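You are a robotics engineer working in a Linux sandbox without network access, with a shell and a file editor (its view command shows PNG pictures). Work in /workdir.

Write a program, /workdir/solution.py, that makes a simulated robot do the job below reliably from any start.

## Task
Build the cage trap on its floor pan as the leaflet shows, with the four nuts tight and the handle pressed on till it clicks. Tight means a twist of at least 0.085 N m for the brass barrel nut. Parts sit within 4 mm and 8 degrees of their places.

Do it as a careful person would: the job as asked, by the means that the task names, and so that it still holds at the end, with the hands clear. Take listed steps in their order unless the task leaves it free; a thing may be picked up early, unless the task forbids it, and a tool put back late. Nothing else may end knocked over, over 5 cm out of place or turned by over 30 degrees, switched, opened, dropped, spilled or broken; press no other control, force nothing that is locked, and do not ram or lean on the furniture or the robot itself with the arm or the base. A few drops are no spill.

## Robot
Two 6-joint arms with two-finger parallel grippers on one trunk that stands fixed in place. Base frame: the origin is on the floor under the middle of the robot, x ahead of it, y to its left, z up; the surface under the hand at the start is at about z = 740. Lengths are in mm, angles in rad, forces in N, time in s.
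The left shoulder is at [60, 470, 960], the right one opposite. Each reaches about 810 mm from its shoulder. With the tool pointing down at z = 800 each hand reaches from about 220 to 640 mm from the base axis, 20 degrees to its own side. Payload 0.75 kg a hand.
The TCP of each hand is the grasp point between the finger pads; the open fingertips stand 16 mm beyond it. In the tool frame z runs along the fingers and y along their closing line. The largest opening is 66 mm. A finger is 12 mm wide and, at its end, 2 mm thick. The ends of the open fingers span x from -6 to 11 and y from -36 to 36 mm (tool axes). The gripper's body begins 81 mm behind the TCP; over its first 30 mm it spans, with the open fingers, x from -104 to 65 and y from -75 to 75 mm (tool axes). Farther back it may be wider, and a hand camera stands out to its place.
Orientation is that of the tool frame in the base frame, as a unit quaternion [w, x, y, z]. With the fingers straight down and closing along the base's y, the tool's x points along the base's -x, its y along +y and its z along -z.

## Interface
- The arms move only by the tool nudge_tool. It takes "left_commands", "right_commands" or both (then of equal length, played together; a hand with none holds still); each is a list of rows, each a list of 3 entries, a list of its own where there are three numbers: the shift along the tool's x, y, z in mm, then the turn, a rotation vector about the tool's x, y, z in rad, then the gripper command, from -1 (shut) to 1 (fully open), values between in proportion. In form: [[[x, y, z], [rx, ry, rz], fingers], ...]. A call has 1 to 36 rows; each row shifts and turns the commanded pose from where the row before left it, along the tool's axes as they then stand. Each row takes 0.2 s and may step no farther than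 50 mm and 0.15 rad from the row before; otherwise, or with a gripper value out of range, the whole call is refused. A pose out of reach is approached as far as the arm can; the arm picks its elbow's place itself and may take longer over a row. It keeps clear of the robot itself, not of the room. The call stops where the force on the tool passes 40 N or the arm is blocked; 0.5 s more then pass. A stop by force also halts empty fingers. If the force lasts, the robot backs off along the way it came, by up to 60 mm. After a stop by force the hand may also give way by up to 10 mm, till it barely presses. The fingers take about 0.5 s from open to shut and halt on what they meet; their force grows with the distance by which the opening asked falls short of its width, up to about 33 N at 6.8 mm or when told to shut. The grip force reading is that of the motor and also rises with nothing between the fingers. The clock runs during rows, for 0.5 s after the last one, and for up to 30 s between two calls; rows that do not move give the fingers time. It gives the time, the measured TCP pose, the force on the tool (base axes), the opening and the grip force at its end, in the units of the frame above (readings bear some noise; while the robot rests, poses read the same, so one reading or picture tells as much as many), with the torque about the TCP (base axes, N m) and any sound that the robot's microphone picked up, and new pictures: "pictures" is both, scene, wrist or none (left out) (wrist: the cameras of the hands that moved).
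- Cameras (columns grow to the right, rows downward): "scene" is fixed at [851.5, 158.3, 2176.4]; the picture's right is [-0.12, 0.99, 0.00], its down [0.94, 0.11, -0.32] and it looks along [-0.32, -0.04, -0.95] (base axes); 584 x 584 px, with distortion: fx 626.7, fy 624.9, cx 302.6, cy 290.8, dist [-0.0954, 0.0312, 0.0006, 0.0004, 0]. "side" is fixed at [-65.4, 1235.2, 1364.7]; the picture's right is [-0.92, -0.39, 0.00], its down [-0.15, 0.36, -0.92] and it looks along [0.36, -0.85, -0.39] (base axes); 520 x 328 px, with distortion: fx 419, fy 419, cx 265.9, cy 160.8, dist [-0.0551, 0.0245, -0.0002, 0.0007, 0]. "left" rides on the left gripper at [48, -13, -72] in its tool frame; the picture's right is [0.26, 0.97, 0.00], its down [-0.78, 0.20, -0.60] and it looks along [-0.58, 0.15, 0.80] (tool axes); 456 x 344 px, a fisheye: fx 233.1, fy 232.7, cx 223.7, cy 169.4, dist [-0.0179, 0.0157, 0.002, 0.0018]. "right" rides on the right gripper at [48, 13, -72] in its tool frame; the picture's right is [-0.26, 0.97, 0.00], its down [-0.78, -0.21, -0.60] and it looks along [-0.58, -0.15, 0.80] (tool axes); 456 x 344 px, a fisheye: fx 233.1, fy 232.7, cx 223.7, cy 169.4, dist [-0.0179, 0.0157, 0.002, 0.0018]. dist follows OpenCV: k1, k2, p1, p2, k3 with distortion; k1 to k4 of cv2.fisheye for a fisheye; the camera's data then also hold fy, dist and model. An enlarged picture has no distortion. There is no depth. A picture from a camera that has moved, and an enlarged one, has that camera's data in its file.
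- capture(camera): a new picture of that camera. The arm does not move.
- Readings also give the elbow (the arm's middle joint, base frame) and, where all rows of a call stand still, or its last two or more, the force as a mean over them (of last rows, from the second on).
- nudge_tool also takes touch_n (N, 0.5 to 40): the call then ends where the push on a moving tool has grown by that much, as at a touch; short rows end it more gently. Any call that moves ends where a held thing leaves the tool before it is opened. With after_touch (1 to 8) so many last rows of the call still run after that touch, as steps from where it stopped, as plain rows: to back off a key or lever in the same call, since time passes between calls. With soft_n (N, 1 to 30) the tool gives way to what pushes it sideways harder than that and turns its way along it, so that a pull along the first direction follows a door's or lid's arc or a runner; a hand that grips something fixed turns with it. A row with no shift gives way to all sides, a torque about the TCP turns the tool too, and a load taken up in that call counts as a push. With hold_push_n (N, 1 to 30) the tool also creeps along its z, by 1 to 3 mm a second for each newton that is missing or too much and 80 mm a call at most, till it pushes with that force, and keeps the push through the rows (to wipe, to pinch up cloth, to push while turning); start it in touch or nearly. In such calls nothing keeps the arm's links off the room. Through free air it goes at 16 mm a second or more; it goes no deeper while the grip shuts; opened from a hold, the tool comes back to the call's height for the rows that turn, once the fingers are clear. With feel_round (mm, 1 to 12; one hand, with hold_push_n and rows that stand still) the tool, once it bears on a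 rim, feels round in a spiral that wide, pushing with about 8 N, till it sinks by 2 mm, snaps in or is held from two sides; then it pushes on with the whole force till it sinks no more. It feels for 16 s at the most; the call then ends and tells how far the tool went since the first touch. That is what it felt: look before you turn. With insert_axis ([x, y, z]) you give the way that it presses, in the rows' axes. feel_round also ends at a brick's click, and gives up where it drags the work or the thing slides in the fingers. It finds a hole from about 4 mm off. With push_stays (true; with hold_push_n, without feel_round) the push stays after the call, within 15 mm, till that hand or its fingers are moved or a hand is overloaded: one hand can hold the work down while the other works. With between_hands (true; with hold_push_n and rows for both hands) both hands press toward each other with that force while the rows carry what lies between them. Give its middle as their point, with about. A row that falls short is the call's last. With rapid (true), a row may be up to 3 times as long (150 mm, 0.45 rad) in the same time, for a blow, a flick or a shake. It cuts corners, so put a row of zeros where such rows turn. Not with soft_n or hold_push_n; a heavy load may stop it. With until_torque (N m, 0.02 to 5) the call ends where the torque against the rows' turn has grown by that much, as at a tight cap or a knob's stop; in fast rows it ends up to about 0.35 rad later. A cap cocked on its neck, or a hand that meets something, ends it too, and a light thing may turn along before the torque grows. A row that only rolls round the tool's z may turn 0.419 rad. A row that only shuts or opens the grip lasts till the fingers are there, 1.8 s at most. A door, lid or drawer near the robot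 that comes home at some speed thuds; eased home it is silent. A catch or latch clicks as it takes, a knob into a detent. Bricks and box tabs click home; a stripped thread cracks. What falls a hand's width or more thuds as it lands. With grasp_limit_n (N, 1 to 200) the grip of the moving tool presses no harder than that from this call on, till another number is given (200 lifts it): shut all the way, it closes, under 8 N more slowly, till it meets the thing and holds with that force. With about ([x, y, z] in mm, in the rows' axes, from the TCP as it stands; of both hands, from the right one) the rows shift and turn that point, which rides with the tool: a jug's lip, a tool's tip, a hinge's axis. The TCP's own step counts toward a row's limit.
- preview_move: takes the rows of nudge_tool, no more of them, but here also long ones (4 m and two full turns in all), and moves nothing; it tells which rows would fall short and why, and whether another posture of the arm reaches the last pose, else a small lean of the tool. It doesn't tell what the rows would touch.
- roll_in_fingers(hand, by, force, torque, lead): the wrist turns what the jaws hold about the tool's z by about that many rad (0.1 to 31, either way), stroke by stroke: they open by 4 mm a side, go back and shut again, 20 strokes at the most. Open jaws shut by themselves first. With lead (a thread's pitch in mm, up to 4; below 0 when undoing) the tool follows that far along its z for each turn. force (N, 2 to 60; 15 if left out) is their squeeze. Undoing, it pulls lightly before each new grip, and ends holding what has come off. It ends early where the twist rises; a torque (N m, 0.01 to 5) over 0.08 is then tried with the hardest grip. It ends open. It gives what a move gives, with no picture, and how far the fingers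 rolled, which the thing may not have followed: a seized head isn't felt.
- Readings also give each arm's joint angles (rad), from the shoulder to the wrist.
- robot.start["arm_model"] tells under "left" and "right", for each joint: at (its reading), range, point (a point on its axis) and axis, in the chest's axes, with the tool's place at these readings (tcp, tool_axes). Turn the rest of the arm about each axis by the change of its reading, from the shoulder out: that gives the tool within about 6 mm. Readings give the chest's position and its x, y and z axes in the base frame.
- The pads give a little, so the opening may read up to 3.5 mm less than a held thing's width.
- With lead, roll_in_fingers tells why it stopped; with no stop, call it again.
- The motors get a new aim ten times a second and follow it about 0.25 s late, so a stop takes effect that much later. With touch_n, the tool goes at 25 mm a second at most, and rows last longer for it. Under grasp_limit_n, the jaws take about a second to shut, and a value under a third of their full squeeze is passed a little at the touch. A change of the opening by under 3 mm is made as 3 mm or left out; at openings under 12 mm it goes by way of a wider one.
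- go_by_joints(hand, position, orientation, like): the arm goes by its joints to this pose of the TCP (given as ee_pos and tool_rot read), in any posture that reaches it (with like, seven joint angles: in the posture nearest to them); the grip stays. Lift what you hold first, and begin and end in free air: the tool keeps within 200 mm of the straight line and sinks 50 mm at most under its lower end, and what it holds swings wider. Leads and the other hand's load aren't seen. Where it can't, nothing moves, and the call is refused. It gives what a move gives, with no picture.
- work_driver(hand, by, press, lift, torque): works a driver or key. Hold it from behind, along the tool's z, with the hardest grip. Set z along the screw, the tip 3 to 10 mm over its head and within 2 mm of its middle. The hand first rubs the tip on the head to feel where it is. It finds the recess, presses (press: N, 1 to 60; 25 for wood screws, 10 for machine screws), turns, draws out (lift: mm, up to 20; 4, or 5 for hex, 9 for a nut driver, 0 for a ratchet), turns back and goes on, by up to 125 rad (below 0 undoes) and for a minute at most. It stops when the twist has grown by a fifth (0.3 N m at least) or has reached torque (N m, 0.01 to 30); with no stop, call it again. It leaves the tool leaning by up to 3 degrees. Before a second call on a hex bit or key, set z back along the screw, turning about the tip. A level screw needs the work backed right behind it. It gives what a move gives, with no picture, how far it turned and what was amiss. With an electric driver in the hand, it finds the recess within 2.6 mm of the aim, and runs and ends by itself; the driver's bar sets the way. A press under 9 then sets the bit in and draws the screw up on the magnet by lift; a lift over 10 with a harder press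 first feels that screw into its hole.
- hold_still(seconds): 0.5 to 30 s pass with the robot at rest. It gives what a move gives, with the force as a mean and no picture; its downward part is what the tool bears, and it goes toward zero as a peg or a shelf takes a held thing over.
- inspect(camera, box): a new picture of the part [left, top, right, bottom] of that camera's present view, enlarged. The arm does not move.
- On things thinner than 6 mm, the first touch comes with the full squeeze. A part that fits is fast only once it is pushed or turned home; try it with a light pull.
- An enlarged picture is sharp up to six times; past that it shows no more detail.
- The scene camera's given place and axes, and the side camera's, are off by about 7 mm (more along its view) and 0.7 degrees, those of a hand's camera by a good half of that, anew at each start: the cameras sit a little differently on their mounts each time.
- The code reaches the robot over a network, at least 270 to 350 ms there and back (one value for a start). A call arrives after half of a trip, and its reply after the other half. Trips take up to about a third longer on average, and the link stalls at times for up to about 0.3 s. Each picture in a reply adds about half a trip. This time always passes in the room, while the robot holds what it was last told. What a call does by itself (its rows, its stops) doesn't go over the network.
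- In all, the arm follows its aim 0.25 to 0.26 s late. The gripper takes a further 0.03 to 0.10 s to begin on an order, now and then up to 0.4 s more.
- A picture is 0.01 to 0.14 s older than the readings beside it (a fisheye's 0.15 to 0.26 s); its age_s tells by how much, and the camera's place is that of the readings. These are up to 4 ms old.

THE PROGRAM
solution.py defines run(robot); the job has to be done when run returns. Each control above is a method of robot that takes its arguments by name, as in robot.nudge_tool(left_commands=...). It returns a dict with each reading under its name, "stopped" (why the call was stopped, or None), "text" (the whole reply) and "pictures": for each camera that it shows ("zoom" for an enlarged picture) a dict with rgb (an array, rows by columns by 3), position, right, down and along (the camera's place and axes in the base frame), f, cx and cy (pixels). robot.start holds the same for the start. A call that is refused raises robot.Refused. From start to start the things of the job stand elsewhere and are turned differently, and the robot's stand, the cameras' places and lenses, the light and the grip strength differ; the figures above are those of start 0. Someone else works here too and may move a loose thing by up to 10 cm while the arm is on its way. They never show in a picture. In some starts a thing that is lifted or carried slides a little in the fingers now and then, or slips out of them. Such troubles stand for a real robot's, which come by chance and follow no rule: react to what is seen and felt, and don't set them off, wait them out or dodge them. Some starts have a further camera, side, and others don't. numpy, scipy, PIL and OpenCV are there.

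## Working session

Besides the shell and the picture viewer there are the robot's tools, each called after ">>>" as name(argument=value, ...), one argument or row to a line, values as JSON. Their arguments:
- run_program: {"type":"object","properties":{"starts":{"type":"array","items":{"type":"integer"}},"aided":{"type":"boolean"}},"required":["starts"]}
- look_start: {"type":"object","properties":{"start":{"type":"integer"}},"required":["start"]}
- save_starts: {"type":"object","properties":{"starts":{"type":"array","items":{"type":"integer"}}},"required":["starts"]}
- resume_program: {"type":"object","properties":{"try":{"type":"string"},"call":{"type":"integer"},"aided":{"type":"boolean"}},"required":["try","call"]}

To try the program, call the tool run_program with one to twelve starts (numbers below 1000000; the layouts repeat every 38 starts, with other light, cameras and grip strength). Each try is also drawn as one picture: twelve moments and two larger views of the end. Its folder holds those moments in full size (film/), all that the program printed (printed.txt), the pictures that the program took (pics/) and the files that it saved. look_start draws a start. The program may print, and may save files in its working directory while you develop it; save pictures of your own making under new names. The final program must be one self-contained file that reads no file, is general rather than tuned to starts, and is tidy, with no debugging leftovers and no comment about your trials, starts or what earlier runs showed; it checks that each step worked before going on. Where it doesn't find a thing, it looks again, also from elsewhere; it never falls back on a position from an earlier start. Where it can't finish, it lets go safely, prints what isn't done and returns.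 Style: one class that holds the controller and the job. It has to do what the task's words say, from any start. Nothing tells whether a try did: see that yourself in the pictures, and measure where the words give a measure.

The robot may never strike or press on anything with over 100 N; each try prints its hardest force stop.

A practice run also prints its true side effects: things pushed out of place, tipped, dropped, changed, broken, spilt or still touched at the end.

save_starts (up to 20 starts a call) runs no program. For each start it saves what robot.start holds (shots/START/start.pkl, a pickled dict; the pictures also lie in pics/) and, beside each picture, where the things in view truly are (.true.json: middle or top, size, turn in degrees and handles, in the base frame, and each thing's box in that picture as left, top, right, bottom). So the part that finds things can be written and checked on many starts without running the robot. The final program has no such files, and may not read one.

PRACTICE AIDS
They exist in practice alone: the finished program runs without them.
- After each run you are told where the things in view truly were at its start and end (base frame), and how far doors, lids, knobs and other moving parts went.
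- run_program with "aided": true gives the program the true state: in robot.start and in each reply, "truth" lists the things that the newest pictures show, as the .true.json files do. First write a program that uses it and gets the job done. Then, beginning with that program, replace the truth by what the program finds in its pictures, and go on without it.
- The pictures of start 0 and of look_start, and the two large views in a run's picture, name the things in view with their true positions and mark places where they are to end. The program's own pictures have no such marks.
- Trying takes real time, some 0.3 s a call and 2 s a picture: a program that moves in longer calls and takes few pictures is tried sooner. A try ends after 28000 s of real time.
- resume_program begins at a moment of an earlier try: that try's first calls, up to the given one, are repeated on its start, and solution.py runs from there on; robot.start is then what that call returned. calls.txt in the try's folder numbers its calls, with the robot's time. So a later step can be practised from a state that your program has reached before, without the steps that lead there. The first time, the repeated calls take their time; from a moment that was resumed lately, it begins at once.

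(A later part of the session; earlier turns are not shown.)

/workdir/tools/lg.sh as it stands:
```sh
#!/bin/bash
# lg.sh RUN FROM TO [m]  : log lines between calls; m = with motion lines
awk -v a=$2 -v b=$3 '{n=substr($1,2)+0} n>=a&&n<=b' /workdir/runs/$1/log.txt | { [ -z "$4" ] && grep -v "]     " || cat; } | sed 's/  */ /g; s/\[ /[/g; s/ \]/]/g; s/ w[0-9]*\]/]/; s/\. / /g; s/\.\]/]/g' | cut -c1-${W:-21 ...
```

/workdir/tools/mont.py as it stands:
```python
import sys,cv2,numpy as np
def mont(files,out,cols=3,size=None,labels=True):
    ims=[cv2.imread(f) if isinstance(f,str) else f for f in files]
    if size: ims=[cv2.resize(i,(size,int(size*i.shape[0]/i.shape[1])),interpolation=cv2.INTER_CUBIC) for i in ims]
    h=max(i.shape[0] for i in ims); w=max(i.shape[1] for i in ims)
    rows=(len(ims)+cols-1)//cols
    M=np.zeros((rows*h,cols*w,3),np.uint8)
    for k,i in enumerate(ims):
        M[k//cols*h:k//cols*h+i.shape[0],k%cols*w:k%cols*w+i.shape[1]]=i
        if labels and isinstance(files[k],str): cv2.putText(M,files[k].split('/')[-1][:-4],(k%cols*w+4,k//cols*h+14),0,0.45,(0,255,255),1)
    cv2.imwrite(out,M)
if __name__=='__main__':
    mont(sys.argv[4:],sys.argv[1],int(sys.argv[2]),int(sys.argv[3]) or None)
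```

View /workdir/runs/020_start0/film.png

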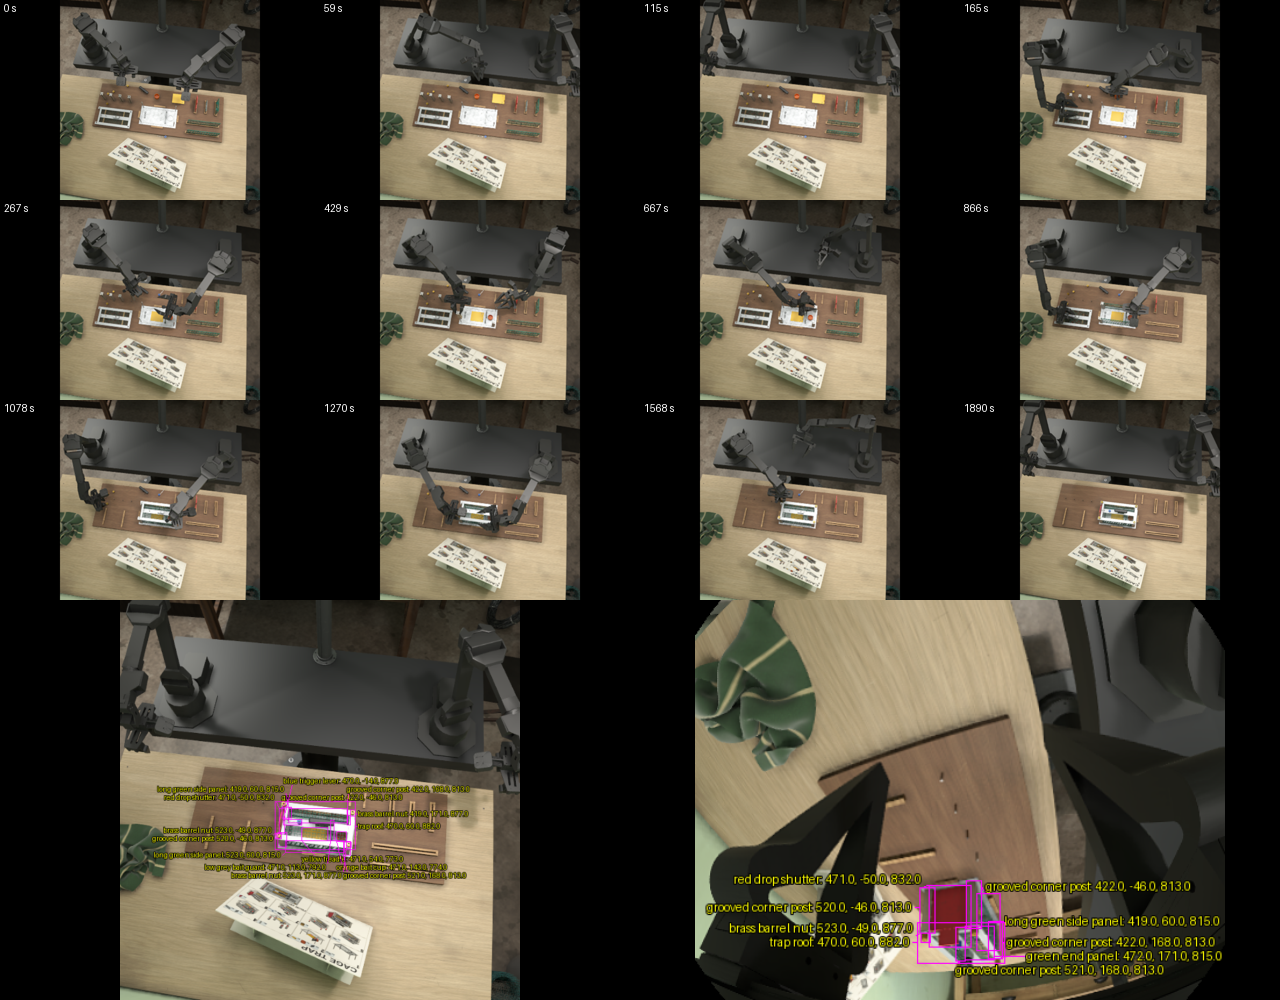

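```bash
cd /workdir && ls runs/020_start10/dbg | sed -n 18,45p | tr '\n' ' '; python3 tools/mont.py /tmp/m.png 3 420 runs/020_start10/dbg/0142* runs/020_start10/dbg/0153* runs/020_start10/dbg/0184* ; W=230 tools/lg.sh 020_start10 138 190 m | grep -v "register\|  part "
```

```text
0040_018_reg.jpg 0044_019_reg.jpg 0047_020_reg.jpg 0050_021_reg.jpg 0074_022_locate.jpg 0082_023_gauge.jpg 0091_024_put.jpg 0096_025_locate.jpg 0105_026_gauge.jpg 0113_027_put.jpg 0117_028_locate.jpg 0127_029_gauge.jpg 0132_030_gauge.jpg 0137_031_put.jpg 0142_032_locate.jpg 0153_033_locate.jpg 0166_034_observe.jpg 0166_035_locate.jpg 0173_036_reg.jpg 0176_037_reg.jpg 0179_038_reg.jpg 0184_039_locate.jpg 0191_040_locate.jpg 0198_041_locate.jpg 0206_042_locate.jpg 0217_043_observe.jpg 0217_044_locate.jpg 0225_045_locate.jpg [138 t248] saved guard
[138 t248] ===== corner post [52 110 3]
[139 t248] PLAN handle right pinch [-0.17 -28.81 22.5] z [0.77 0.03 -0.63] -> air [-134.96 85.74 227.66] [-0.08 1 0] q [0.65 0.56 1.63 1.98 1.15 2.47] drop 0 cost 15.47 room -0.6 cpu 4.65
[140 t260] l traverse<travel<park<make_way 15 at [-159.5 532.2 249.7] miss [0.7 -0.8 0.7 3 -1.2 -4.6] F [2.9 0.3 -0.2] [0.06 -0.06 -0.03] o 65.8
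[141 t267] r traverse<travel<take 18 at [72.3 -12 44] miss [-0.6 0.9 0.6 -1.7 -0.4 3.6] F [-0.2 0.6 1.3] [-0.05 0.03 -0.14] o 27.0
[142 t267] observe locate handle True match 0.39 0.38 0.40 0.43 155 step [2.3 2.2 -3 35 94.5 75.4] at [140.6 6.1 0.4] true None
[143 t269] r glide<take 4 at [97.3 -11.9 28.3] miss [-0.7 -1 -0.4 -2.4 0.4 -2.5] F [-4.6 -3.1 1.2] [-0.09 0.03 -0.05] o 27.0
[144 t271] r glide<take 4 at [114.5 -4.3 12.6] miss [-0.9 0.6 0.8 0.3 -0.6 -2.4] F [-5.3 -4.6 2] [0.07 -0.11 0.04] o 27.0
[147 t276] r glide<back_off<shut<shut 5 at [80.4 -15.8 45.6] miss [1.5 -1.3 -0.8 2.1 -0.2 -0.2] F [4 4.4 -1.8] [-0.08 0.08 -0.04] o 25.0
[147 t276] shut right (15, 200) 25.0 0.0 F [4 4.4 -1.8] [-0.08 0.08 -0.04]
[147 t276] RECOVER RuntimeError: the right hand shut to 0.0 mm instead of 15 mm
[150 t280] r glide<back_off<recover<recover 5 at [44.7 -27.5 79.2] miss [-0.7 0.5 -0.4 2.5 0.4 1] F [3.7 3.3 -1.3] [0.08 0.01 -0.01] o 25.0
[151 t280] PLAN handle right pinch [0.82 -29.01 22.5] z [0.77 0.12 -0.63] -> air [-198.68 42.2 287.67] [0.11 0.99 0] q [0.74 0.14 2.08 2.22 0.96 2.31] drop 0 cost 18.89 room -1.68 cpu 4.36
[152 t287] r traverse<travel<take 5 at [75.1 -12 41.1] miss [-1.4 1.3 -0.9 -0.1 1.9 0.5] F [-3.2 -2.7 1.7] [0.1 0.02 0.07] o 28.0
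[153 t287] observe locate handle True match 0.38 0.39 0.41 0.39 148 step [-2.8 0.3 1.8 0.5 10.5 -11.6] at [137.9 6.4 2.1] true None
[154 t289] r glide<take 3 at [92.4 -8.9 29.3] miss [-0.6 -0.5 0.6 4.1 -2.6 4.2] F [-2.6 -4 1.6] [0.04 -0.02 0.09] o 28.0
[155 t291] r glide<take 4 at [111.4 -3.5 13.3] miss [-0.7 1 0.3 -1.2 -1 1.1] F [-4.4 -4.4 2.3] [0.06 -0.07 0.07] o 28.0
[158 t296] r glide<back_off<shut<shut 5 at [73.9 -12.1 44.7] miss [0.4 -0.3 0.1 -4.5 1.2 -3.2] F [4.5 4.4 -1.8] [-0.07 0.05 -0.11] o 25.0
[158 t296] shut right (15, 200) 25.0 0.0 F [4.5 4.4 -1.8] [-0.07 0.05 -0.11]
[158 t296] RECOVER RuntimeError: the right hand shut to 0.0 mm instead of 15 mm
[161 t298] PLAN handle right pinch [-0.38 -28.15 22.5] z [0.77 0.11 -0.62] -> air [-189.89 137.18 258.68] [0.77 0.26 -0.58] q [1.36 0.65 0.89 -0.82 1.22 -1.02] drop 0 cost 16.28 room -0.6 cpu 4.14
[162 t305] r traverse<travel<take 2 at [75.6 -10.7 44.8] miss [0.8 0.9 0.1 1.7 -3.3 5.8] F [-1 -1.6 0.9] [-0.04 -0.01 0.05] o 35.0
[166 t305] observe observe handle False match 0.17 0.17 0.14 0.18 466 step [0 0 0 0 0 0] at [137.9 6.4 2.1] true None
[166 t305] observe locate handle False match 0.17 0.17 0.14 0.18 466 step [0 0 0 0 0 0] at [137.9 6.4 2.1] true None
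[166 t305] RECOVER RuntimeError: the handle is not where it was
[170 t316] r traverse<travel<park<seek 18 at [-159.5 -531.6 249.6] miss [0.7 1.4 0.6 -2.1 -3.6 -6.3] F [3.7 -1.4 0.3] [-0.06 -0.12 -0.05] o 66.0
[182 t316] part bait cup (array([-1.16, 82.42, 3.27]), array([-0., 0., 1]))
[182 t316] part nut (array([-148.91, -307.27, -0.25]), array([0., -0., 1]))
[182 t316] part nut (array([-149.1 , -137.12, -0.2]), array([0., -0., 1]))
[182 t316] part nut (array([-114.91, -327.14, -0.18]), array([0., -0., 1]))
[182 t316] part nut (array([-46.83, -423.14, -0.19]), array([0., -0., 1]))
[182 t316] part handle (array([160.16, 70.94, -1.97]), array([-0.54, -0.83, 0.15]))
[182 t316] part lever (array([-220.71, -27.37, -11.29]), array([-1 , -0.07, 0.01]))
[182 t316] PLAN handle left pinch [-0.76 -28.67 22.5] z [0.52 -0.47 -0.72] -> air [-166.43 22.51 215.15] [0.17 -0.64 -0.75] q [-1.02 0.27 1.54 -0.29 0.62 2.2] drop 0 cost 25.24 room -5.5 cpu 4.45
[183 t338] l traverse<travel<take 16 at [101.7 89.9 53.9] miss [3.5 0.6 8.8 -14.7 -12.6 5.8] F [-8.3 7.9 8.2] [-0.29 -0.09 -0.08] o 34.8
[184 t338] observe locate handle True match 0.76 0.78 0.76 0.76 185 step [1.6 0.6 -0.6 9.4 -5.1 2] at [153.7 59.1 -0.3] true None
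[185 t341] RECOVER RuntimeError: the left hand is held up
[187 t344] l glide<back_off<recover<recover 5 at [100.6 105.7 90.4] miss [-1.4 -1.6 0.1 -0.1 -0.7 -2.6] F [4.6 -3.8 -1.5] [0.06 0.05 0.02] o 34.8
[189 t345] PLAN handle left pinch [-0.35 -30.94 22.5] z [0.44 -0.42 -0.8] -> air [-170.47 7.58 231.99] [-0.38 -0.92 0] q [-0.68 0.56 1.63 -1.7 1.3 0.64] drop 0 cost 32.92 room -5.5 cpu 4.07
[190 t354] l traverse<travel<take 17 at [98.2 82.2 47.5] miss [-0.1 -1 -1.1 4.6 3.1 -2.1] F [-2.2 2 0.9] [0.05 0.05 0.01] o 34.8
```

View /tmp/m.png

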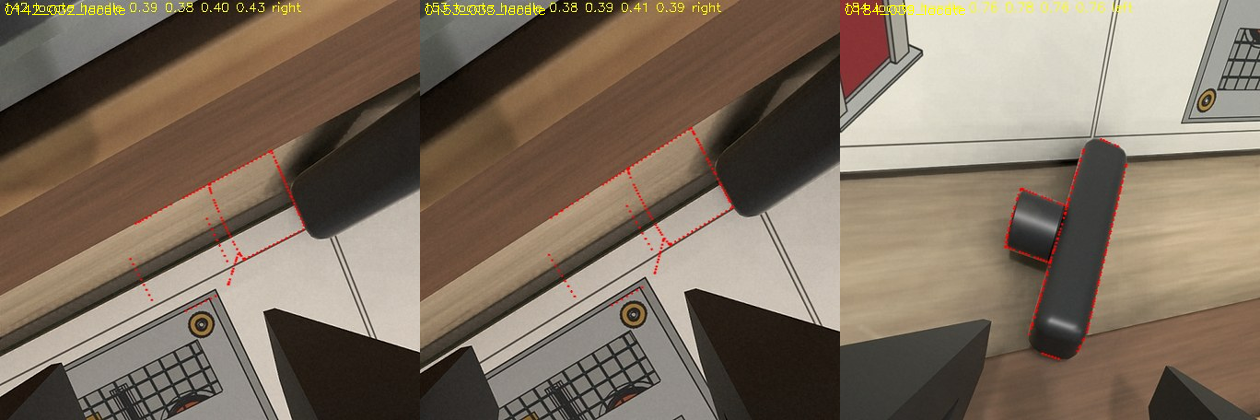

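```bash
cd /workdir && cat src/b_kit.py | sed -n 1,310p
```

```text
# ---------------------------------------------------------------- the kit

TABLE = -18.0
BOARD = ((-199.7, 119.7), (-439.7, 439.7))
FIELD, CELL = ((-240, 190), (-490, 490)), 2  # where parts are sought, and on how fine a grid
BOARD_COLOUR = np.array([118.0, 94.0, 75.0])
RODS = ((52, 110), (52, -110), (-52, 110), (-52, -110))
ROD_TOP = 122.0
NUT_SEAT, THREAD = 111.0, 4.8  # the height of a tight nut, and how far above that the thread takes it
PITCH, TIGHT, SNAP = 0.8, 0.13, 3.0
PINCH = np.array([3.0, 0.0, 11.0])  # the middle of the pads' contact, in the tool frame
IN_PADS = np.array([1, 0, 1, 0, 1, 0])  # the components of a step that slide a part between the pads
UPRIGHT = np.eye(4)[None]
SEATED = (3.3, 0.12)  # how far off and askew a part may sit
TRAP = solid(66, 123, (0, 111))

# The ranges of red over green, green over blue and green, in a picture balanced on the board.
YELLOW = ((0.95, 1.5), (1.6, 99), (45, 999))
RED = ((1.52, 99), (0.3, 99), (8, 999))
BLUE = ((0, 0.95), (0, 0.8), (20, 999))
GREEN = ((0, 0.9), (0.9, 1.7), (20, 999))
GREY = ((0.85, 1.1), (0.85, 1.1), (80, 999))
BLACK = ((0.75, 1.13), (0.8, 1.2), (2, 125))


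def ground(points):
    """The height of the board or the table under each point."""
    low, high = np.transpose(BOARD)
    return np.where(((points[..., :2] > low) & (points[..., :2] < high)).all(-1), 0, TABLE)


def cells(points):
    """The index of each point in the grid over the field."""
    return tuple(((points[..., k].clip(low, high - CELL) - low) / CELL).round().astype(int) for k, (low, high) in enumerate(FIELD))


def is_upright(pose):
    return abs(pose[Z, Z]) > 0.998


def spun(poses, count, span=2 * np.pi):
    """Each pose in so many headings, evenly spread over a span."""
    return (turn(Z, np.arange(count) * span / count)[:, None] @ poses).reshape(-1, 4, 4)


def rack(x, y, half_length, yaw):
    """A wooden rack with a slot for one panel."""
    rails = [solid(half_length + 9, (2.2 * side, 9 * side), (0, 16)) for side in SIDES]
    ends = [solid(((half_length + 1) * side, (half_length + 9) * side), 2.2, (0, 16)) for side in SIDES]
    return placed(shift([x, y, 0]) @ turn(Z, yaw), rails + ends)


def jig():
    """Everything that stays put: the board, the racks and the pan between its cleats."""
    solids = [solid(*BOARD, (TABLE, 0)), solid(65.7, 124.7, (0, 3)),
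              solid(42, (47, 57), (3, 17)), *at(0, 82, solid(22, 22, (3, 8.5), Z)),
              *rack(20, 300, 102, np.pi / 2), *rack(85, 300, 102, np.pi / 2),
              *rack(-105, 385, 44, 0), *rack(-105, 315, 38, 0), *rack(-105, 245, 44, 0)]
    for side in SIDES:
        solids += at(73 * side, 0, solid(5.8, 39.8, (0, 7.9))) + at(0, 132 * side, solid(24.8, 5.8, (0, 7.9)))
        solids += at(52 * side, 0, solid(1.4, 102, (3, 7))) + at(0, 110 * side, solid(44, 1.4, (3, 7)))
        solids += at(24 * side, 20, solid(2, 2, (3, 13.5), Z))
        solids += at(45, -300 + 66 * side, solid(60, 5, (0, 12), edges="none"))
    for x, y in RODS:
        solids += at(x, y, solid(2.5, 2.5, (3, ROD_TOP - 1), Z, "sides"))
    return shape(solids + at(-145, 122.5, solid(36, 36, (0, 8), edges="none")), [(0, 82, 8.5, 18)])


def grasps(width, points, headings, lean, cost=0.0, frame=np.eye(4), depth=0.0, least=0):
    """The ways to pinch at each point: closing across a heading, and leaning along it by up to so many degrees."""
    tilts = [tilt for tilt in np.arange(-180, 180, 7.5) if least <= abs(tilt) <= lean]
    return [Record(width=width, cost=cost, room=0, approach=None, pose=shift(point) @ frame @ turn(Z, np.radians(heading))
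                   @ turn(Y, np.radians(180 - tilt)) @ rise(depth) @ shift(-PINCH))
            for point in points for heading in headings for tilt in tilts]


def approach(hold):
    """A grasp as the hand comes to it: maybe askew till the pads square the part, and with less than the usual room."""
    return hold.approach or hold


def mesh_panel(name, half_length, height, colour, drops):
    frame = [solid(half_length, 1.5, (z, z + 3), X, "sides") for z in (0, height - 3)]
    frame += [solid((half_length * side, (half_length - 3) * side), 1.5, (0, height), Z, "sides") for side in SIDES]
    along = (half_length - 14) * np.sin(np.linspace(-1.4, 1.4, 7 if half_length > 60 else 3))
    return shape(frame + [solid(half_length - 4, 0.6, (4, height - 4), edges="none")], name=name, colour=colour,
                 mass=4e-6 * half_length * height, likes=spun(UPRIGHT, 2), slotted=True, drops=drops,
                 grasps=grasps(3, grid(along, [0], [height - 16]), (0, 180), 90)
                 + grasps(3, grid(along, [0], [height - 8]), (0, 180), 90, 0.8),
                 rests=spun(turn(X, [0, np.pi / 2]), 24, np.pi))


def post():
    lips = [solid((7, 13), (2.1 * side, 7 * side), (0, 105)) for side in SIDES]
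    holds = [hold for z, least in ((90, 0), (50, 37)) for hold in
             grasps(20, [(0, -3, z)], (0, 180), 120, least=least) + grasps(20, [(3, 0, z)], (90, -90), 120, least=least)
             + grasps(24, [(1.5, -1.5, z)], (45, -135), 90, 1.5, depth=4, least=least)]
    return shape([solid(7, 7, (0, 105))] + lips + placed(turn(Z, -np.pi / 2), lips), [(0, 0, 0, 3.2), (0, 0, 105, 3.2)],
                 name="corner post", colour=GREY, mass=0.05, likes=UPRIGHT, drops=(0, 10), grasps=holds,
                 rests=spun(np.r_[UPRIGHT, turn(Y, np.pi / 2) @ turn(Z, np.radians([0, 45, 90, 180, 270]))], 36))


def roof():
    solids = [solid(46, (104, 120), (0, 3)), solid(46, (-106, -94), (0, 3)), solid(12, (-94, 104), (0, 3)),
              solid(7.8, (0, 40), (3, 20)), *at(0, 20, solid(4, 4, (20, 31.5), Z)),
              *at(0, -52, solid(2, 2, (3, 21.5), Z))]
    for side in SIDES:
        solids += [solid((46 * side, 63 * side), 120, (0, 3)), solid((2.5 * side, 6.3 * side), (-93, -87), (3, 11)),
                   solid((13 * side, 45 * side), (-93, 103), (0.5, 1.5), edges="none")]
    return shape(solids, [(x, y, z, 3.5) for x, y in RODS for z in (0, 3)],
                 name="roof", colour=GREY, mass=0.1, likes=UPRIGHT, rests=spun(UPRIGHT, 120),
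                 grasps=grasps(16, grid([0], (7, 33), [13]), (90, -90), 53) + grasps(40, [(0, 20, 13)], (0, 180), 75))


def treadle():
    return shape([solid(34, 42.5, (0, 2)), solid(16, (39.5, 42.5), (2, 24))],
                 [(24 * side, 27.5, 2, 3.1) for side in SIDES], name="treadle", colour=YELLOW, mass=0.02,
                 likes=UPRIGHT, lean=0.07, drops=(0, 3, 6), rests=spun(UPRIGHT, 48),
                 grasps=grasps(3, grid((-7, 0), [41], [12.5]), (0, 180), 53)
                 + grasps(3, grid((-10, 0, 10), [41], [18]), (0, 180), 68, 0.5)
                 + grasps(32, grid([0], [41], (12.5, 18)), (90, -90), 68, 1.0))


def shutter():
    return shape([solid(44, 1.5, (0, 100)), solid(20, 1.5, (100, 135))], name="shutter", colour=RED, mass=0.03,
                 likes=spun(UPRIGHT, 2), slotted=True, drops=(0, 8), rests=spun(turn(X, [0, np.pi / 2]), 48),
                 grasps=grasps(3, [(0, 0, 126), (-11, 0, 122), (11, 0, 122), (-28, 0, 80), (28, 0, 80)], (0, 180), 90))


def cup():
    return shape([solid(17, 17, (0, 26), Z)], [(0, 0, 26, 15.5)], name="bait cup", colour=RED, mass=0.01, squeeze=12,
                 likes=spun(UPRIGHT, 24), round=True, lean=0.12, drops=(0, 3),
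                 grasps=grasps(34, [(0, 0, 19)], range(0, 360, 30), 60)
                 + grasps(34, [(0, 0, 23)], range(0, 360, 15), 83, 0.5, least=30),
                 rests=np.r_[UPRIGHT, spun(turn(Y, [0.35, 0.7, 1.1, np.pi / 2]), 16)])


def nut():
    return shape([solid(7, 7, (0.8, 15.2), Z), solid(6.4, 6.4, (0, 16), Z)], [(0, 0, 0, 3.05), (0, 0, 16, 3.05)],
                 name="nut", colour=YELLOW, mass=0.015, round=True,
                 likes=spun(np.array([np.eye(4), rise(16) @ turn(Y, np.pi)]), 24),
                 grasps=grasps(14, [(0, 0, 10)], range(0, 360, 30), 53) + grasps(14, [(0, 0, 8)], (0, 180), 180, 0.3, depth=-2.5),
                 rests=np.r_[UPRIGHT, spun(turn(Y, [np.pi / 2]), 12, np.pi)])


def lever():
    return shape([solid(6.9, 6.9, (0, 15.7), Z), solid(1.2, (-50, -7), (1.6, 4), Y, "sides"),
                  solid(1.2, (-53.2, -50.8), (4, 15), Z)], [(0, 0, 0, 2.6), (0, 0, 15.7, 2.6)],
                 name="lever", colour=BLUE, mass=0.01, likes=UPRIGHT, painted=1, headings=10,
                 grasps=grasps(14, [(0, 0, 10)], (60, 90, 120, 240, 270, 300), 75)
                 + grasps(14, [(0, 0, 11)], (0, 30, 150, 180, 210, 330), 135, 0.3, depth=-2.5),
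                 rests=spun(np.r_[turn(Y, [0, np.pi / 2, -np.pi / 2]), turn(X, [-0.45])], 36))


def handle():
    """A bar with rounded edges on a round socket."""
    core, radius, bar = np.array([(-4.7, 4.7), (-35.6, 35.6), (18.6, 25.8)]), 4, []
    for axis in (X, Y, Z):
        bar.append(solid(*(core + np.outer(np.eye(3)[axis], SIDES) * (radius + 0.1)), edges="none"))
        spans = [[ends] if k == axis else np.add.outer(ends, [-radius, radius]) for k, ends in enumerate(core)]
        bar += [solid(*extents, axis, "sides") for extents in itertools.product(*spans)]
    return shape(bar + [solid(8.7, 8.7, (0, 14.6), Z)], name="handle", colour=BLACK, mass=0.02, likes=spun(UPRIGHT, 2),
                 grasps=grasps(18, [(0, 0, 22)], (90, -90), 90) + grasps(18, grid([0], (-28, 28), [22]), (90, -90), 90, 2)
                 + grasps(17, [(0, 0, 6)], (0, 180), 180, 1, least=90)
                 + grasps(15, grid([0], (-28, 28), [22.5]), (90, -90), 180, frame=turn(Y, np.pi / 2)), drops=(SNAP,),
                 rests=np.r_[spun(UPRIGHT, 18, np.pi), spun(turn(X, [-0.3, 0, 0.3]) @ turn(Y, np.pi / 2), 36)])


def site(x, y, z, entry=0.0, quarters=0):
    """A part's place, turned by so many quarters; going down, the part enters it this far above."""
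    return Record(pose=shift([x, y, z]) @ turn(Z, quarters * np.pi / 2), entry=entry, aloft=False, drop=0, cost=0)


def leaflet():
    """The steps in their order: a part's shape, the places that the jig has for it, and its seats in the trap."""
    return [
        (treadle(), [site(-145, 122.5, 8, 8)], [site(0, -7.5, 3, 11)]),
        (cup(), [None], [site(0, 82, 3, 5.5)]),
        (mesh_panel("bait guard", 38, 62, GREY, (0,)), [site(-105, 315, 0, 16)], [site(0, 52, 3, 14)]),
        (post(), [site(-85, -200 - 62 * k, 0) for k in range(4)],
         [site(x, y, 3, ROD_TOP - 3, quarters) for (x, y), quarters in zip(RODS, (-1, 2, 0, 1))]),
        (mesh_panel("long panel", 102, 100, GREEN, (0, 8, 16, 25, 35)), [site(x, 300, 0, 16, 1) for x in (20, 85)],
         [site(x, 0, 7, 101, 1) for x in (52, -52)]),
        (mesh_panel("end panel", 44, 100, GREEN, (0, 8, 16)), [site(-105, 385, 0, 16)], [site(0, 110, 7, 101)]),
        (roof(), [site(45, -300, 12)], [site(0, 0, 108, ROD_TOP - 108)]),
        (nut(), [None] * 4, [site(x, y, NUT_SEAT + THREAD, ROD_TOP - NUT_SEAT - THREAD) for x, y in RODS]),
        (handle(), [None], [site(0, 20, 128, 12)]),
        (lever(), [None], [site(0, -52, 111, 18.5)]),
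        (shutter(), [site(-105, 245, 0, 16)], [site(0, -110, 7, 120)]),
    ]


# ---------------------------------------------------------------- the robot

LINKS = ((Z, (0, 0, 0)), (Y, (0, 0, 0)), (Y, (59.55, 0, 300)), (Z, (0, 0, 300)), (Y, (0, 0, 0)), (Z, (0, 0, 199.7)))
JOINT_LOW = np.array([-2.2, -1.6, 0.40, -2.6, 0.25, -2.98])
JOINT_HIGH = np.array([2.2, 1.21, 2.75, 2.6, 2.13, 2.98])
MASSES = ((1, 0.9, (42, 0, 210)), (2, 0.35, (0, 0, 120)), (3, 0.45, (0, 0, -45)), (5, 0.9, (-8, 0, -115)))  # link, kg
SAG = np.array([0, 2.3, 1.9, 10, 7, 10]) * 1e-3  # rad that a joint yields for each N m
STICTION = np.array([2.5, 5.5, 5.2, 1.8, 2.4, 2]) * 1e-3  # rad by which a moving joint trails its command
STICTION_GAIN = np.array([0, 1.1, 0, 0, 0, 0]) * 1e-3  # and what each N m adds to that
LEAST_STEP = np.array([3, 3, 5, 7, 7, 20]) * 1e-4  # rad; a joint that is to move less is not pushed fully
# An arm misses its aim by the tool's wander, and by each joint's unforeseen sag and friction.
MISS_SIZE = np.r_[[1.1] * 3, np.array([4, 4, 4, 0.6, 1, 1, 1.5, 2, 1, 0.8, 2.5, 1.5, 1, 1, 1]) * 1e-3]
MISS_MEMORY = np.repeat([0.82, 0.97, 0.99], 6)  # the share of each that lasts from row to row
WIDE = 66.0
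BACK, HOVER = 50.0, 15.0  # how far a hand stands off before a grip, and a part above its entry
LEAN = 0.22  # the most that a hand may lean away from a grasp so as to reach it
PLAYS = {20: 0.0, 12: 0.4, 7: 2.0}  # how much wider than a part the jaws may come to it, and how awkward that is
MATCH = 0.41  # the share of its edges that has to show for a body to count as seen
JITTER = spread(0.12, 0.0006)  # what the readings leave open of a camera's pose
SHOVE = spread([7, 7, 0], [0, 0, 0.2])  # what a knock does to a resting part


def chain(joints):
    """The frame after each joint, from the shoulder; the last one is the tool's."""
    frames = [np.eye(4)]
    for k, (axis, offset) in enumerate(LINKS):
        frames.append(frames[-1] @ shift(offset) @ turn(axis, joints[..., k]))
    return np.stack(frames[1:], -3)


def hinges(frames):
    """A point on each joint's axis, and that axis."""
    return frames[..., :3, 3], np.stack([frames[..., k, :3, axis] for k, (axis, _) in enumerate(LINKS)], -2)


def jacobian(frames):
    """The tool's step for a radian of each joint, one in each row."""
    pivots, axes = hinges(frames)
    return np.concatenate([np.cross(axes, pivots[..., -1:, :] - pivots), axes], -1)


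def unchain(tools):
    """The joint angles for tool poses in the shoulder's frame; out of reach the arm is stretched."""
    (ahead, _, up), forearm, hand = LINKS[2][1], LINKS[3][1][Z], LINKS[5][1][Z]
    upper, bend = np.hypot(ahead, up), np.arctan2(ahead, up)
    x, y, z = np.moveaxis(apply(tools, np.array([0, 0, -hand])), -1, 0)
    elbow = np.arccos(np.clip((x * x + y * y + z * z - upper ** 2 - forearm ** 2) / (2 * upper * forearm), -1, 1))
    waist = np.arctan2(y, x)
    lean = np.arctan2(np.hypot(x, y), z) - np.arctan2(forearm * np.sin(elbow), upper + forearm * np.cos(elbow))
    wrist = turn(Y, -lean - elbow) @ turn(Z, -waist) @ tools
    return np.stack([waist, lean - bend, elbow + bend, np.arctan2(wrist[..., 1, 2], wrist[..., 0, 2]),
                     np.arccos(np.clip(wrist[..., 2, 2], -1, 1)), np.arctan2(wrist[..., 2, 1], -wrist[..., 2, 0])], -1)


def shortfall(tools):
    """By how much the wrist is out of reach for tool poses in the shoulder's frame."""
    wrists = apply(tools, -np.array(LINKS[5][1]))
    far = norm(wrists, axis=-1)
    return far - 605.8 * np.cos(np.maximum(np.arccos(wrists[..., Z] / far) - 1.37, 0.14))


def leaned(tools, most):
    """Tool poses in the shoulder's frame, turned about the pinch by up to this angle till they are in reach."""
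    lack = shortfall(tools)
    if not most or lack.max() < 0:
        return tools
    pinch = apply(tools, PINCH)
    step = np.concatenate([0 * pinch, most * unit(np.cross(tools[..., :3, Z], pinch))], -1)
    gain = np.maximum(lack - shortfall(motion(step, pinch) @ tools), 1e-6)
    return motion(step * np.clip(lack / gain, 0, 1)[..., None], pinch) @ tools


def gravity_torque(joints, load):
    """The torque (N m) that the arm's weight and a load (kg) put on each joint."""
    frames = chain(joints)
    pivots, axes = hinges(frames)
    torque = np.zeros(joints.shape)
    for link, mass, centre in MASSES + ((5, load, PINCH),):
        levers = apply(frames[..., link, :, :], np.array(centre))[..., None, :] - pivots
        torque[..., :link + 1] += (np.cross(levers, [0, 0, -9.81e-3 * mass]) * axes).sum(-1)[..., :link + 1]
    return torque


def finger_section(z):
    """A finger's span in x, and in y from its tip's inner face, at this z of the tool."""
    stations = ((-80, -24, 22, 8, 30), (-55, -28, 28, 8, 30), (-35, -21, 20, 5.5, 26), (16, -2.5, 8.5, 0, 2))
    heights, *spans = np.transpose(stations)
    return np.reshape([np.interp(z, heights, span) for span in spans], (2, 2))


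def finger_solids(opening):
    """Boxes that enclose both fingers."""
    solids = []
    for back, front in itertools.pairwise((-80, -55, -48, -41, -34, -27, -20, -13, -6, 1, 9, 16.5)):
        both = np.c_[finger_section(back), finger_section(front)]
        x, y = np.c_[both.min(1), both.max(1)]
        solids += [solid(x, side * (y + opening / 2), (back, front)) for side in SIDES]
    return solids


def finger_skin():
    """Points on the shut finger at +y, closer together toward its tip."""
    slices = [(z, solid(*finger_section(z), (z, z))) for z in (16, 12, 7, 1, -6, -14, -23, -33, -44, -56, -70)]
    return np.concatenate([np.unique(skin([section], 4 + (16 - z) / 7), axis=0) for z, section in slices])


THROAT = grid([3], np.linspace(-0.5, 0.5, 9), range(-30, -70, -6))  # the space between jaws that are 1 mm open
PALM = [solid((-23, 21), 76, (-110, -79)), solid((-39, 28), 30, (-138, -88)), solid((-70, -39), 16, (-140, -112)),
        solid((-114, -65), 27, (-147, -99))]
LENS = {side: [solid((20, 64), (4 * side, -28 * side), (-94, -66))] for side in SIDES}
LIMBS = ((1, solid((-30, 85), 45, (0, 330))), (2, solid(25, 40, (0, 180))), (3, solid(24, 48, (-120, 22))),
         (4, solid((-25, 42), 36, (0, 62))))
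STAND = [solid((-400, 175), 610, (760, 836)), solid((-260, -140), 60, (836, 1800), Z)]  # in the robot's base frame
STAND += [solid((-30, 150), (380 * side, 560 * side), (836, 985), Z) for side in SIDES]
ROOM = [solid((-245, 700), 900, (TABLE - 40, TABLE)), solid((160, 500), 380, (TABLE, 60)),
        solid((180, 500), 380, (60, 150)), solid((205, 500), 380, (150, 320)), solid((20, 320), (-760, -470), (TABLE, 35))]
```

```bash
cd /workdir && cat tools/off.py; W=200 tools/lg.sh 020_start13 95 330 | grep -v "register\|  part " | head -70
```

```text
import sys,pickle,glob,json
sys.path.insert(0,'/workdir')
import core
from core import *
np.set_printoptions(precision=2,suppress=True,linewidth=200)
OFF={0:(0,0),1:(50,50),2:(100,-150),3:(50,-150),4:(0,50),5:(100,-100),6:(50,0),7:(0,-50),8:(0,-50),9:(50,-100),10:(50,-100),11:(50,0),12:(150,0),13:(100,-50),14:(50,-50),15:(0,0),16:(50,-50),17:(50,-50),18:(100,0),19:(50,-150)}
SURV=[1,2,3,4,5,7,10,12,14,16,18,19]
def truth(s):
    o=np.array([470+OFF[s][0],60+OFF[s][1],758.])
    return [dict(t,kit=np.array(t['centre'])-o) for t in json.load(open(f'/workdir/shots/{s}/pics/000_scene.true.json'))['things']]
def load(path,cls=None):
    cls=cls or TrapBuilder
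    b=cls.__new__(cls); vars(b).update(pickle.load(open(glob.glob(path)[0],'rb')))
    for v in getattr(b,'V',[]): v.image=v.image.astype(np.float32)
    if isinstance(b.cameras,dict): b.scene=b.cameras['scene']; b.cameras=b.arms+[b.scene]
    return b
[96 t164] shut right (34, 12) 32.5 10.1 F [0 -0.2 0.6] [-0.07 0.05 0.02]
[102 t176] observe gauge bait cup True match 0.71 0.71 0.71 0.72 453 step [1.2 -0 0.3 9 2 0] at [-133.9 44.3 27] true [-134 44 27]
[108 t184] observe put bait cup True match 0.71 0.70 0.71 0.71 581 step [0 1.3 0.1 -1.7 2.5 -0] at [-136.7 47.1 13.1] true [-136 47 13]
[109 t184] PLAN bait cup left pinch [0 0 19] z [0.06 -0.12 -0.99] -> [0 82 6] [0.13 -0 -0.99] q [-0.66 1.17 0.51 0.08 1.27 -0.57] drop 3 cost 6.61 room 0 cpu 2.16
[112 t197] observe locate bait cup True match 0.84 0.83 0.84 0.85 257 step [0.3 -0.1 -0.1 1.2 -0.6 -0] at [-136.3 47 13] true [-136 47 13]
[115 t203] shut left (34, 12) 33.0 9.8 F [1.4 -0.3 1.9] [0.03 0 -0.04]
[120 t213] observe gauge bait cup True match 0.77 0.77 0.77 0.77 522 step [0.8 0 -0.1 -0.4 -10.4 0.5] at [0.4 84.4 32.3] true [0 84 32]
[133 t229] observe put bait cup True match 0.82 0.82 0.82 0.82 522 step [-0.6 0.2 3.5 -133.3 -138.9 0] at [-0.6 82.2 19.5] true [0 82 19]
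[133 t229] RECOVER RuntimeError: the bait cup does not sit as it should
[136 t233] PLAN bait cup left pinch [0 0 19] z [0.14 -0.13 -0.98] -> [-137.27 54.29 0] [0 -0 -1] q [-0.83 0.91 1.03 -0 1.2 0.21] drop 0 cost 12.6 room 0 cpu 2.21
[138 t238] observe locate bait cup True match 0.86 0.86 0.86 0.86 268 step [0.3 -0 -0.3 -8 -14.2 0.8] at [-0.2 82.2 19.2] true [0 82 19]
[143 t247] shut left (34, 12) 33.0 9.8 F [2.5 -2.2 -0.2] [0.01 -0.02 -0.01]
[149 t260] observe gauge bait cup True match 0.65 0.65 0.65 0.66 458 step [0.3 0.2 0.7 -12.6 -19.8 0] at [-136.7 54.2 27.9] true [-137 55 27]
[154 t267] observe put bait cup True match 0.76 0.75 0.75 0.75 572 step [-2.1 1.9 0.4 -11.4 -12.5 -0] at [-139.4 56.1 13.4] true [-140 56 13]
[155 t267] PLAN bait cup left pinch [0 0 19] z [-0.09 -0.09 -0.99] -> [0 82 6] [0.13 0 -0.99] q [-0.66 1.17 0.51 0.08 1.27 -0.57] drop 3 cost 6.72 room 0 cpu 2.21
[157 t274] observe locate bait cup True match 0.78 0.78 0.77 0.79 291 step [-0.2 0.3 -0.2 -2.1 2.3 -0.1] at [-139.6 56.5 13.2] true [-140 56 13]
[160 t281] shut left (34, 12) 32.2 10.1 F [-0.9 0.8 2] [0.04 0.02 0]
[164 t288] observe gauge bait cup True match 0.76 0.76 0.76 0.76 433 step [0.9 0.1 -0.3 -4.4 -9.3 0.2] at [0.8 82.4 37.1] true [0 83 37]
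[175 t302] observe put bait cup True match 0.80 0.80 0.80 0.80 379 step [-0.9 -0.9 0.3 -0.2 1.6 0] at [-0.9 81.1 16.3] true [-1 81 16]
[176 t302] saved cup
[176 t302] ===== bait guard [0 52 3]
[177 t302] PLAN bait guard left pinch [23.65 0 46] z [-0.38 0 -0.92] -> [0 52 3] [0.38 -0 -0.92] q [-0.79 0.98 0.84 0.32 1.05 2.33] drop 0 cost 1.5 room 0 cpu 0.03
[179 t309] observe locate bait guard True match 0.67 0.67 0.68 0.67 197 step [-0.3 0.4 -0.1 -74.8 0.2 -2.1] at [-105.3 315.4 30.9] true [-105 315 31]
[182 t314] shut left (3, 200) 1.8 33.3 F [0.5 0.7 3.9] [0.05 0.07 -0.04]
[187 t326] observe gauge bait guard True match 0.75 0.74 0.75 0.74 561 step [0.4 0.6 0.7 3.2 1.8 3.8] at [-0.2 54.6 59.1] true [0 54 59]
[192 t333] observe gauge bait guard True match 0.75 0.73 0.73 0.75 374 step [0.7 -0.1 -0 -9.9 0.2 0.3] at [0 52 38.8] true [0 52 38]
[197 t339] observe put bait guard True match 0.75 0.64 0.69 0.74 440 step [-0.2 -0.1 0.7 -2.5 1.5 0.1] at [-0.2 51.9 34.7] true [0 52 34]
[198 t339] saved guard
[198 t339] ===== corner post [52 110 3]
[199 t339] PLAN nut right pinch [0 0 10] z [0.69 -0.4 -0.61] -> [-161.09 -139.3 0] [0.79 0.01 -0.61] q [1.1 0.68 1.94 -1.67 0.75 2.45] drop 0 cost 2.2 room 0 cpu 1.94
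[201 t353] observe locate nut True match 0.61 0.60 0.58 0.64 201 step [-0.6 0.2 0.5 0.1 0.7 -0] at [-58.6 -160.8 8.5] true [-58 -161 8]
[204 t358] shut right (14, 200) 12.5 32.8 F [-2.5 -3.1 3] [0.07 0.06 0.06]
[209 t364] observe gauge nut True match 0.63 0.63 0.63 0.64 231 step [0.8 -0.7 0 3.1 7.4 -0] at [-159.8 -139.5 24.9] true [-160 -139 25]
[214 t371] observe put nut True match 0.60 0.60 0.60 0.61 324 step [0 -0 -0.2 6.1 71.2 0] at [-161.1 -139.3 7.8] true [-161 -139 8]
[215 t371] PLAN corner post right pinch [3 0 90] z [0 -0.26 -0.97] -> [-172.35 23.85 0] [-0.02 0.26 -0.97] q [0.95 0.9 0.85 0.1 1.19 -0.75] drop 0 cost 5.92 room 0 cpu 2.74
[217 t380] observe locate corner post True match 0.56 0.56 0.57 0.56 278 step [-0.1 -0.4 -0.1 -0.7 -0.1 -11.3] at [-82.1 -203.4 52.4] true [-82 -203 52]
[221 t386] shut right (20, 200) 19.5 32.8 F [2.3 2.2 -0.3] [0.09 -0.01 0]
[227 t402] observe gauge corner post True match 0.70 0.69 0.70 0.69 914 step [-1 3.9 0.8 148.2 12.7 -0.4] at [-176.8 30.3 66.5] true [-176 30 66]
[228 t402] PLAN corner post right pinch [3.86 -2.54 89.22] z [-0.02 0.26 -0.97] -> [-107.98 -75.28 0] [-0.1 0.05 -0.99] q [0.78 0.94 0.75 0.03 1.49 -1.94] drop 0 cost 7.64 room -1 cpu 1.57
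[232 t414] observe gauge corner post True match 0.71 0.70 0.62 0.70 630 step [-1.1 -1.5 0.2 0.9 -0.5 -9.7] at [-111.6 -79 73.6] true [-111 -79 73]
[238 t422] observe put corner post True match 0.67 0.67 0.67 0.67 682 step [-1.6 -1.7 -0.2 2.6 0.5 3.6] at [-113.5 -78.5 52.3] true [-113 -79 52]
[239 t422] PLAN corner post left pinch [3 0 90] z [0.55 -0.25 -0.79] -> [52 110 3] [0.61 0 -0.79] q [-0.69 0.88 0.98 0.55 0.81 2.27] drop 0 cost 1.3 room 0 cpu 3.05
[242 t436] observe locate corner post True match 0.72 0.71 0.72 0.71 431 step [0.6 0 0.1 -1.7 0.3 6.2] at [-112.9 -78.5 52.4] true [-113 -79 52]
[245 t441] shut left (20, 200) 19.5 33.3 F [-3.4 5.6 1.1] [0.01 0.01 -0.04]
[250 t450] observe gauge corner post True match 0.73 0.73 0.73 0.74 900 step [0.1 0.1 0.3 1.9 0.8 -3.2] at [48.7 108.1 189.2] true [49 108 189]
[257 t458] observe gauge corner post True match 0.74 0.74 0.75 0.75 878 step [0.7 0.1 -0.2 -1.7 -1.8 -1.3] at [49.9 106.3 174.7] true [50 106 174]
[260 t464] observe gauge corner post True match 0.73 0.73 0.73 0.73 889 step [0.6 0.4 0.3 -1.3 0.8 -0.4] at [48.9 107.6 165.1] true [49 108 165]
[272 t483] observe put corner post True match 0.63 0.63 0.62 0.62 1079 step [0.3 -0.1 0.3 0.9 1.4 -5.9] at [49.3 106.9 55.8] true [50 107 55]
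[273 t483] saved post
[273 t483] ===== corner post [52 -110 3]
[274 t483] PLAN corner post right pinch [0 -3 90] z [-0.61 0 -0.79] -> [52 -110 3] [0.61 -0 -0.79] q [0.74 0.96 0.85 -0.62 0.88 -2.16] drop 0 cost 2.44 room 0 cpu 0.06
[276 t490] observe locate corner post True match 0.62 0.63 0.62 0.62 356 step [-0.1 -0.8 0 -0.5 -0.5 5] at [-82.1 -327.8 52.5] true [-82 -327 52]
[279 t495] shut right (20, 200) 19.2 33.1 F [7.1 2.5 0.8] [-0.08 0.1 -0.01]
[281 t499] SOUND stopped in row 4 (right hand): the held thing left the tool; the commanded pose is now the measured one None
[282 t500] RECOVER RuntimeError: the right arm was stopped: stopped in row 4 (right hand): the held thing left the tool; the commanded pose is now the measured one
[300 t512] part bait cup (array([-0.96, 81.13, 3.29]), array([0., 0., 1]))
[300 t512] part nut (array([-161.65, -139.29, -0.17]), array([0.07, -0.01, 1]))
[300 t512] part nut (array([-120.94, -334.95, -0.07]), array([-0., 0., 1]))
[300 t512] part nut (array([-160 , -385.17, -0.21]), array([0., 0., 1]))
[300 t512] part nut (array([-89.91, -421.3 , -0.16]), array([-0., 0., 1]))
[300 t512] part handle (array([-210.6 , -338.67, -8.84]), array([-0.92, -0.4 , 0.01]))
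[300 t512] part lever (array([-140.86, -60.12, 0.12]), array([-0., 0., 1]))
[300 t512] PLAN corner post right pinch [1.09 -3 91.8] z [0.12 -0.31 -0.94] -> [-143.55 -200.5 0] [0.8 -0.49 -0.33] q [1.12 0.71 1.76 -1.37 1.34 -0.69] drop 0 cost 8.33 room -0.6 cpu 6.44
[302 t544] observe locate corner post True match 0.73 0.73 0.73 0.73 266 step [-0.2 0.3 0.7 2.9 1.7 0.1] at [-57.2 -385 10.6] true [-57 -385 10]
[305 t550] shut right (20, 200) 19.5 33.2 F [-1.5 -0.4 2.4] [-0.06 0.08 -0.08]
[310 t564] observe gauge corner post True match 0.47 0.37 0.33 0.47 541 step [0.1 -0.2 -2.4 8.8 -19.6 4.9] at [-140.6 -203.8 65.5] true [-141 -204 65]
[315 t571] observe put corner post True match 0.43 0.51 0.42 0.52 620 step [-2.8 -9.2 -0.7 -3.1 -0.4 4.3] at [-145.3 -213.9 51.8] true [-143 -208 52]
[316 t571] PLAN corner post right pinch [0 -3 90] z [-0.6 0.36 -0.71] -> [52 -110 3] [0.71 -0 -0.71] q [0.76 0.91 1.01 -0.84 0.74 -1.94] drop 0 cost 1.73 room 0 cpu 0.05
[318 t579] observe locate corner post True match 0.49 0.50 0.51 0.50 412 step [-1.7 0.2 0 1.4 -1.6 16.8] at [-147.1 -213.6 51.9] true [-143 -208 52]
[321 t584] shut right (20, 200) 19.5 33.0 F [-0.3 0 0.5] [-0.03 -0.08 0.03]
```

```bash
cd /workdir && cat tools/mont.py; python3 - <<'EOF'
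import cv2,glob,numpy as np
fs=[sorted(glob.glob(f'/workdir/runs/020_start13/dbg/{n:04d}*'))[0] for n in (302,310,315)]
ims=[cv2.imread(f) for f in fs]
im=np.hstack(ims); cv2.imwrite('/tmp/m.png',cv2.resize(im,None,fx=.7,fy=.7,interpolation=cv2.INTER_AREA))
EOF
W=200 tools/lg.sh 020_start13 322 350 | grep -v "register\|  part " | head; W=200 tools/lg.sh 020_start13 120 133 m
```

```text
import sys,cv2,numpy as np
def mont(files,out,cols=3,size=None,labels=True):
    ims=[cv2.imread(f) if isinstance(f,str) else f for f in files]
    if size: ims=[cv2.resize(i,(size,int(size*i.shape[0]/i.shape[1])),interpolation=cv2.INTER_CUBIC) for i in ims]
    h=max(i.shape[0] for i in ims); w=max(i.shape[1] for i in ims)
    rows=(len(ims)+cols-1)//cols
    M=np.zeros((rows*h,cols*w,3),np.uint8)
    for k,i in enumerate(ims):
        M[k//cols*h:k//cols*h+i.shape[0],k%cols*w:k%cols*w+i.shape[1]]=i
        if labels and isinstance(files[k],str): cv2.putText(M,files[k].split('/')[-1][:-4],(k%cols*w+4,k//cols*h+14),0,0.45,(0,255,255),1)
    cv2.imwrite(out,M)
if __name__=='__main__':
    mont(sys.argv[4:],sys.argv[1],int(sys.argv[2]),int(sys.argv[3]) or None)
[330 t600] observe observe corner post False match 0.36 0.31 0.31 0.31 822 step [0 0 0 0 0 0] at [48.7 -107.6 189.6] true [49 -110 192]
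[330 t600] observe gauge corner post False match 0.36 0.31 0.31 0.31 822 step [0 0 0 0 0 0] at [48.7 -107.6 189.6] true [49 -110 192]
[330 t600] RECOVER RuntimeError: the corner post is not to be seen in the right hand
[333 t607] PLAN corner post right pinch [-0.25 -3 90.97] z [0.71 0 -0.7] -> [52 -110 3] [0.71 -0 -0.71] q [0.76 0.91 1.01 -0.84 0.74 -1.94] drop 0 cost 1.49 room -1 cpu 0.01
[339 t609] observe observe corner post False match 0.36 0.35 0.35 0.38 975 step [0 0 0 0 0 0] at [49.2 -107.4 188] true [49 -109 189]
[339 t609] observe gauge corner post False match 0.36 0.35 0.35 0.38 975 step [0 0 0 0 0 0] at [49.2 -107.4 188] true [49 -109 189]
[339 t609] RECOVER RuntimeError: the corner post is not to be seen in the right hand
[342 t616] PLAN corner post right pinch [-0.25 -3 90.97] z [0.71 -0 -0.71] -> [-101.21 -209.04 0] [0.59 -0.4 -0.71] q [0.93 0.6 1.62 -1 1.07 -1.12] drop 0 cost -7.76 room -1 cpu 0.2
[349 t623] observe observe corner post False match 0.29 0.29 0.29 0.22 805 step [0 0 0 0 0 0] at [-102.9 -204.5 67.7] true [-104 -206 69]
[349 t623] observe gauge corner post False match 0.29 0.29 0.29 0.22 805 step [0 0 0 0 0 0] at [-102.9 -204.5 67.7] true [-104 -206 69]
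[120 t213] observe gauge bait cup True match 0.77 0.77 0.77 0.77 522 step [0.8 0 -0.1 -0.4 -10.4 0.5] at [0.4 84.4 32.3] true [0 84 32]
[121 t217] l glide<offer<put 3 at [3.8 80.7 32.6] miss [1.1 -1.2 2.2 -3.9 -3.7 1.6] F [2.1 -1.7 1.6] [0.06 0.04 -0.02] o 33.0 part [2.6 79.7 13.6]
[122 t218] l settle<offer<put 1 at [2.2 81.8 28.8] miss [-0.5 -0.1 -1.6 0.1 1.7 0.4] F [6.3 -6 -1.5] [0.04 0.04 -0.01] o 33.0 part [0.9 80.8 9.8]
[123 t219] l settle<offer<put 1 at [4.6 82.1 35.7] miss [1.9 0.2 5.4 -2.9 -3.1 2.2] F [0.6 -0.9 -0.4] [-0.06 -0.06 0] o 33.0 part [3.3 81.1 16.8]
[124 t220] l settle<offer<put 1 at [4.4 82.3 30.1] miss [1.7 0.4 -0.3 -4.2 -4.2 2.4] F [7.1 -5.8 -0.9] [0.01 0.1 -0.02] o 33.0 part [3.2 81.3 11.1]
[125 t221] l settle<offer<put 1 at [3.2 82 30] miss [0.5 0.2 -0.4 -1.9 -1 0] F [2.7 -1.8 0.5] [0.07 0.07 0.03] o 33.0 part [2 81.1 11]
[126 t222] l settle<offer<put 1 at [2.5 81.8 29.6] miss [-0.2 -0.1 -0.8 0.9 1.5 -0.3] F [-7 5.2 0.8] [-0.07 -0.08 -0.02] o 33.0 part [1.2 80.9 10.6]
[127 t223] l glide<lower<put 2 at [3.6 81 27.3] miss [0.9 -0.8 2.4 -1.6 -1.9 -2.6] F [6.6 -6.4 -1.1] [0.02 0.08 0.03] o 33.0 part [2.3 80 8.3]
[128 t225] l glide<lower<put 2 at [3.6 81 27.5] miss [0.9 -0.9 2.6 -2 -2.3 -2.7] F [1.3 -0.6 -1.2] [-0.01 0.01 0.06] o 33.0 part [2.4 80 8.5]
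[129 t226] l glide<lower<put 2 at [3.4 81.2 27.2] miss [0.7 -0.7 2.3 -2.6 -2.4 -1.8] F [7.3 -5.5 1.5] [0.02 0.07 -0.03] o 33.0 part [2.2 80.2 8.2]
[131 t229] l glide<back_off<put 5 at [-5.7 82.6 75.7] miss [1 -1.4 -1.2 -0.7 -0.7 0.4] F [7.5 -5.6 -1] [-0.01 -0.02 0] o 43.9
[133 t229] observe put bait cup True match 0.82 0.82 0.82 0.82 522 step [-0.6 0.2 3.5 -133.3 -138.9 0] at [-0.6 82.2 19.5] true [0 82 19]
[133 t229] RECOVER RuntimeError: the bait cup does not sit as it should
```

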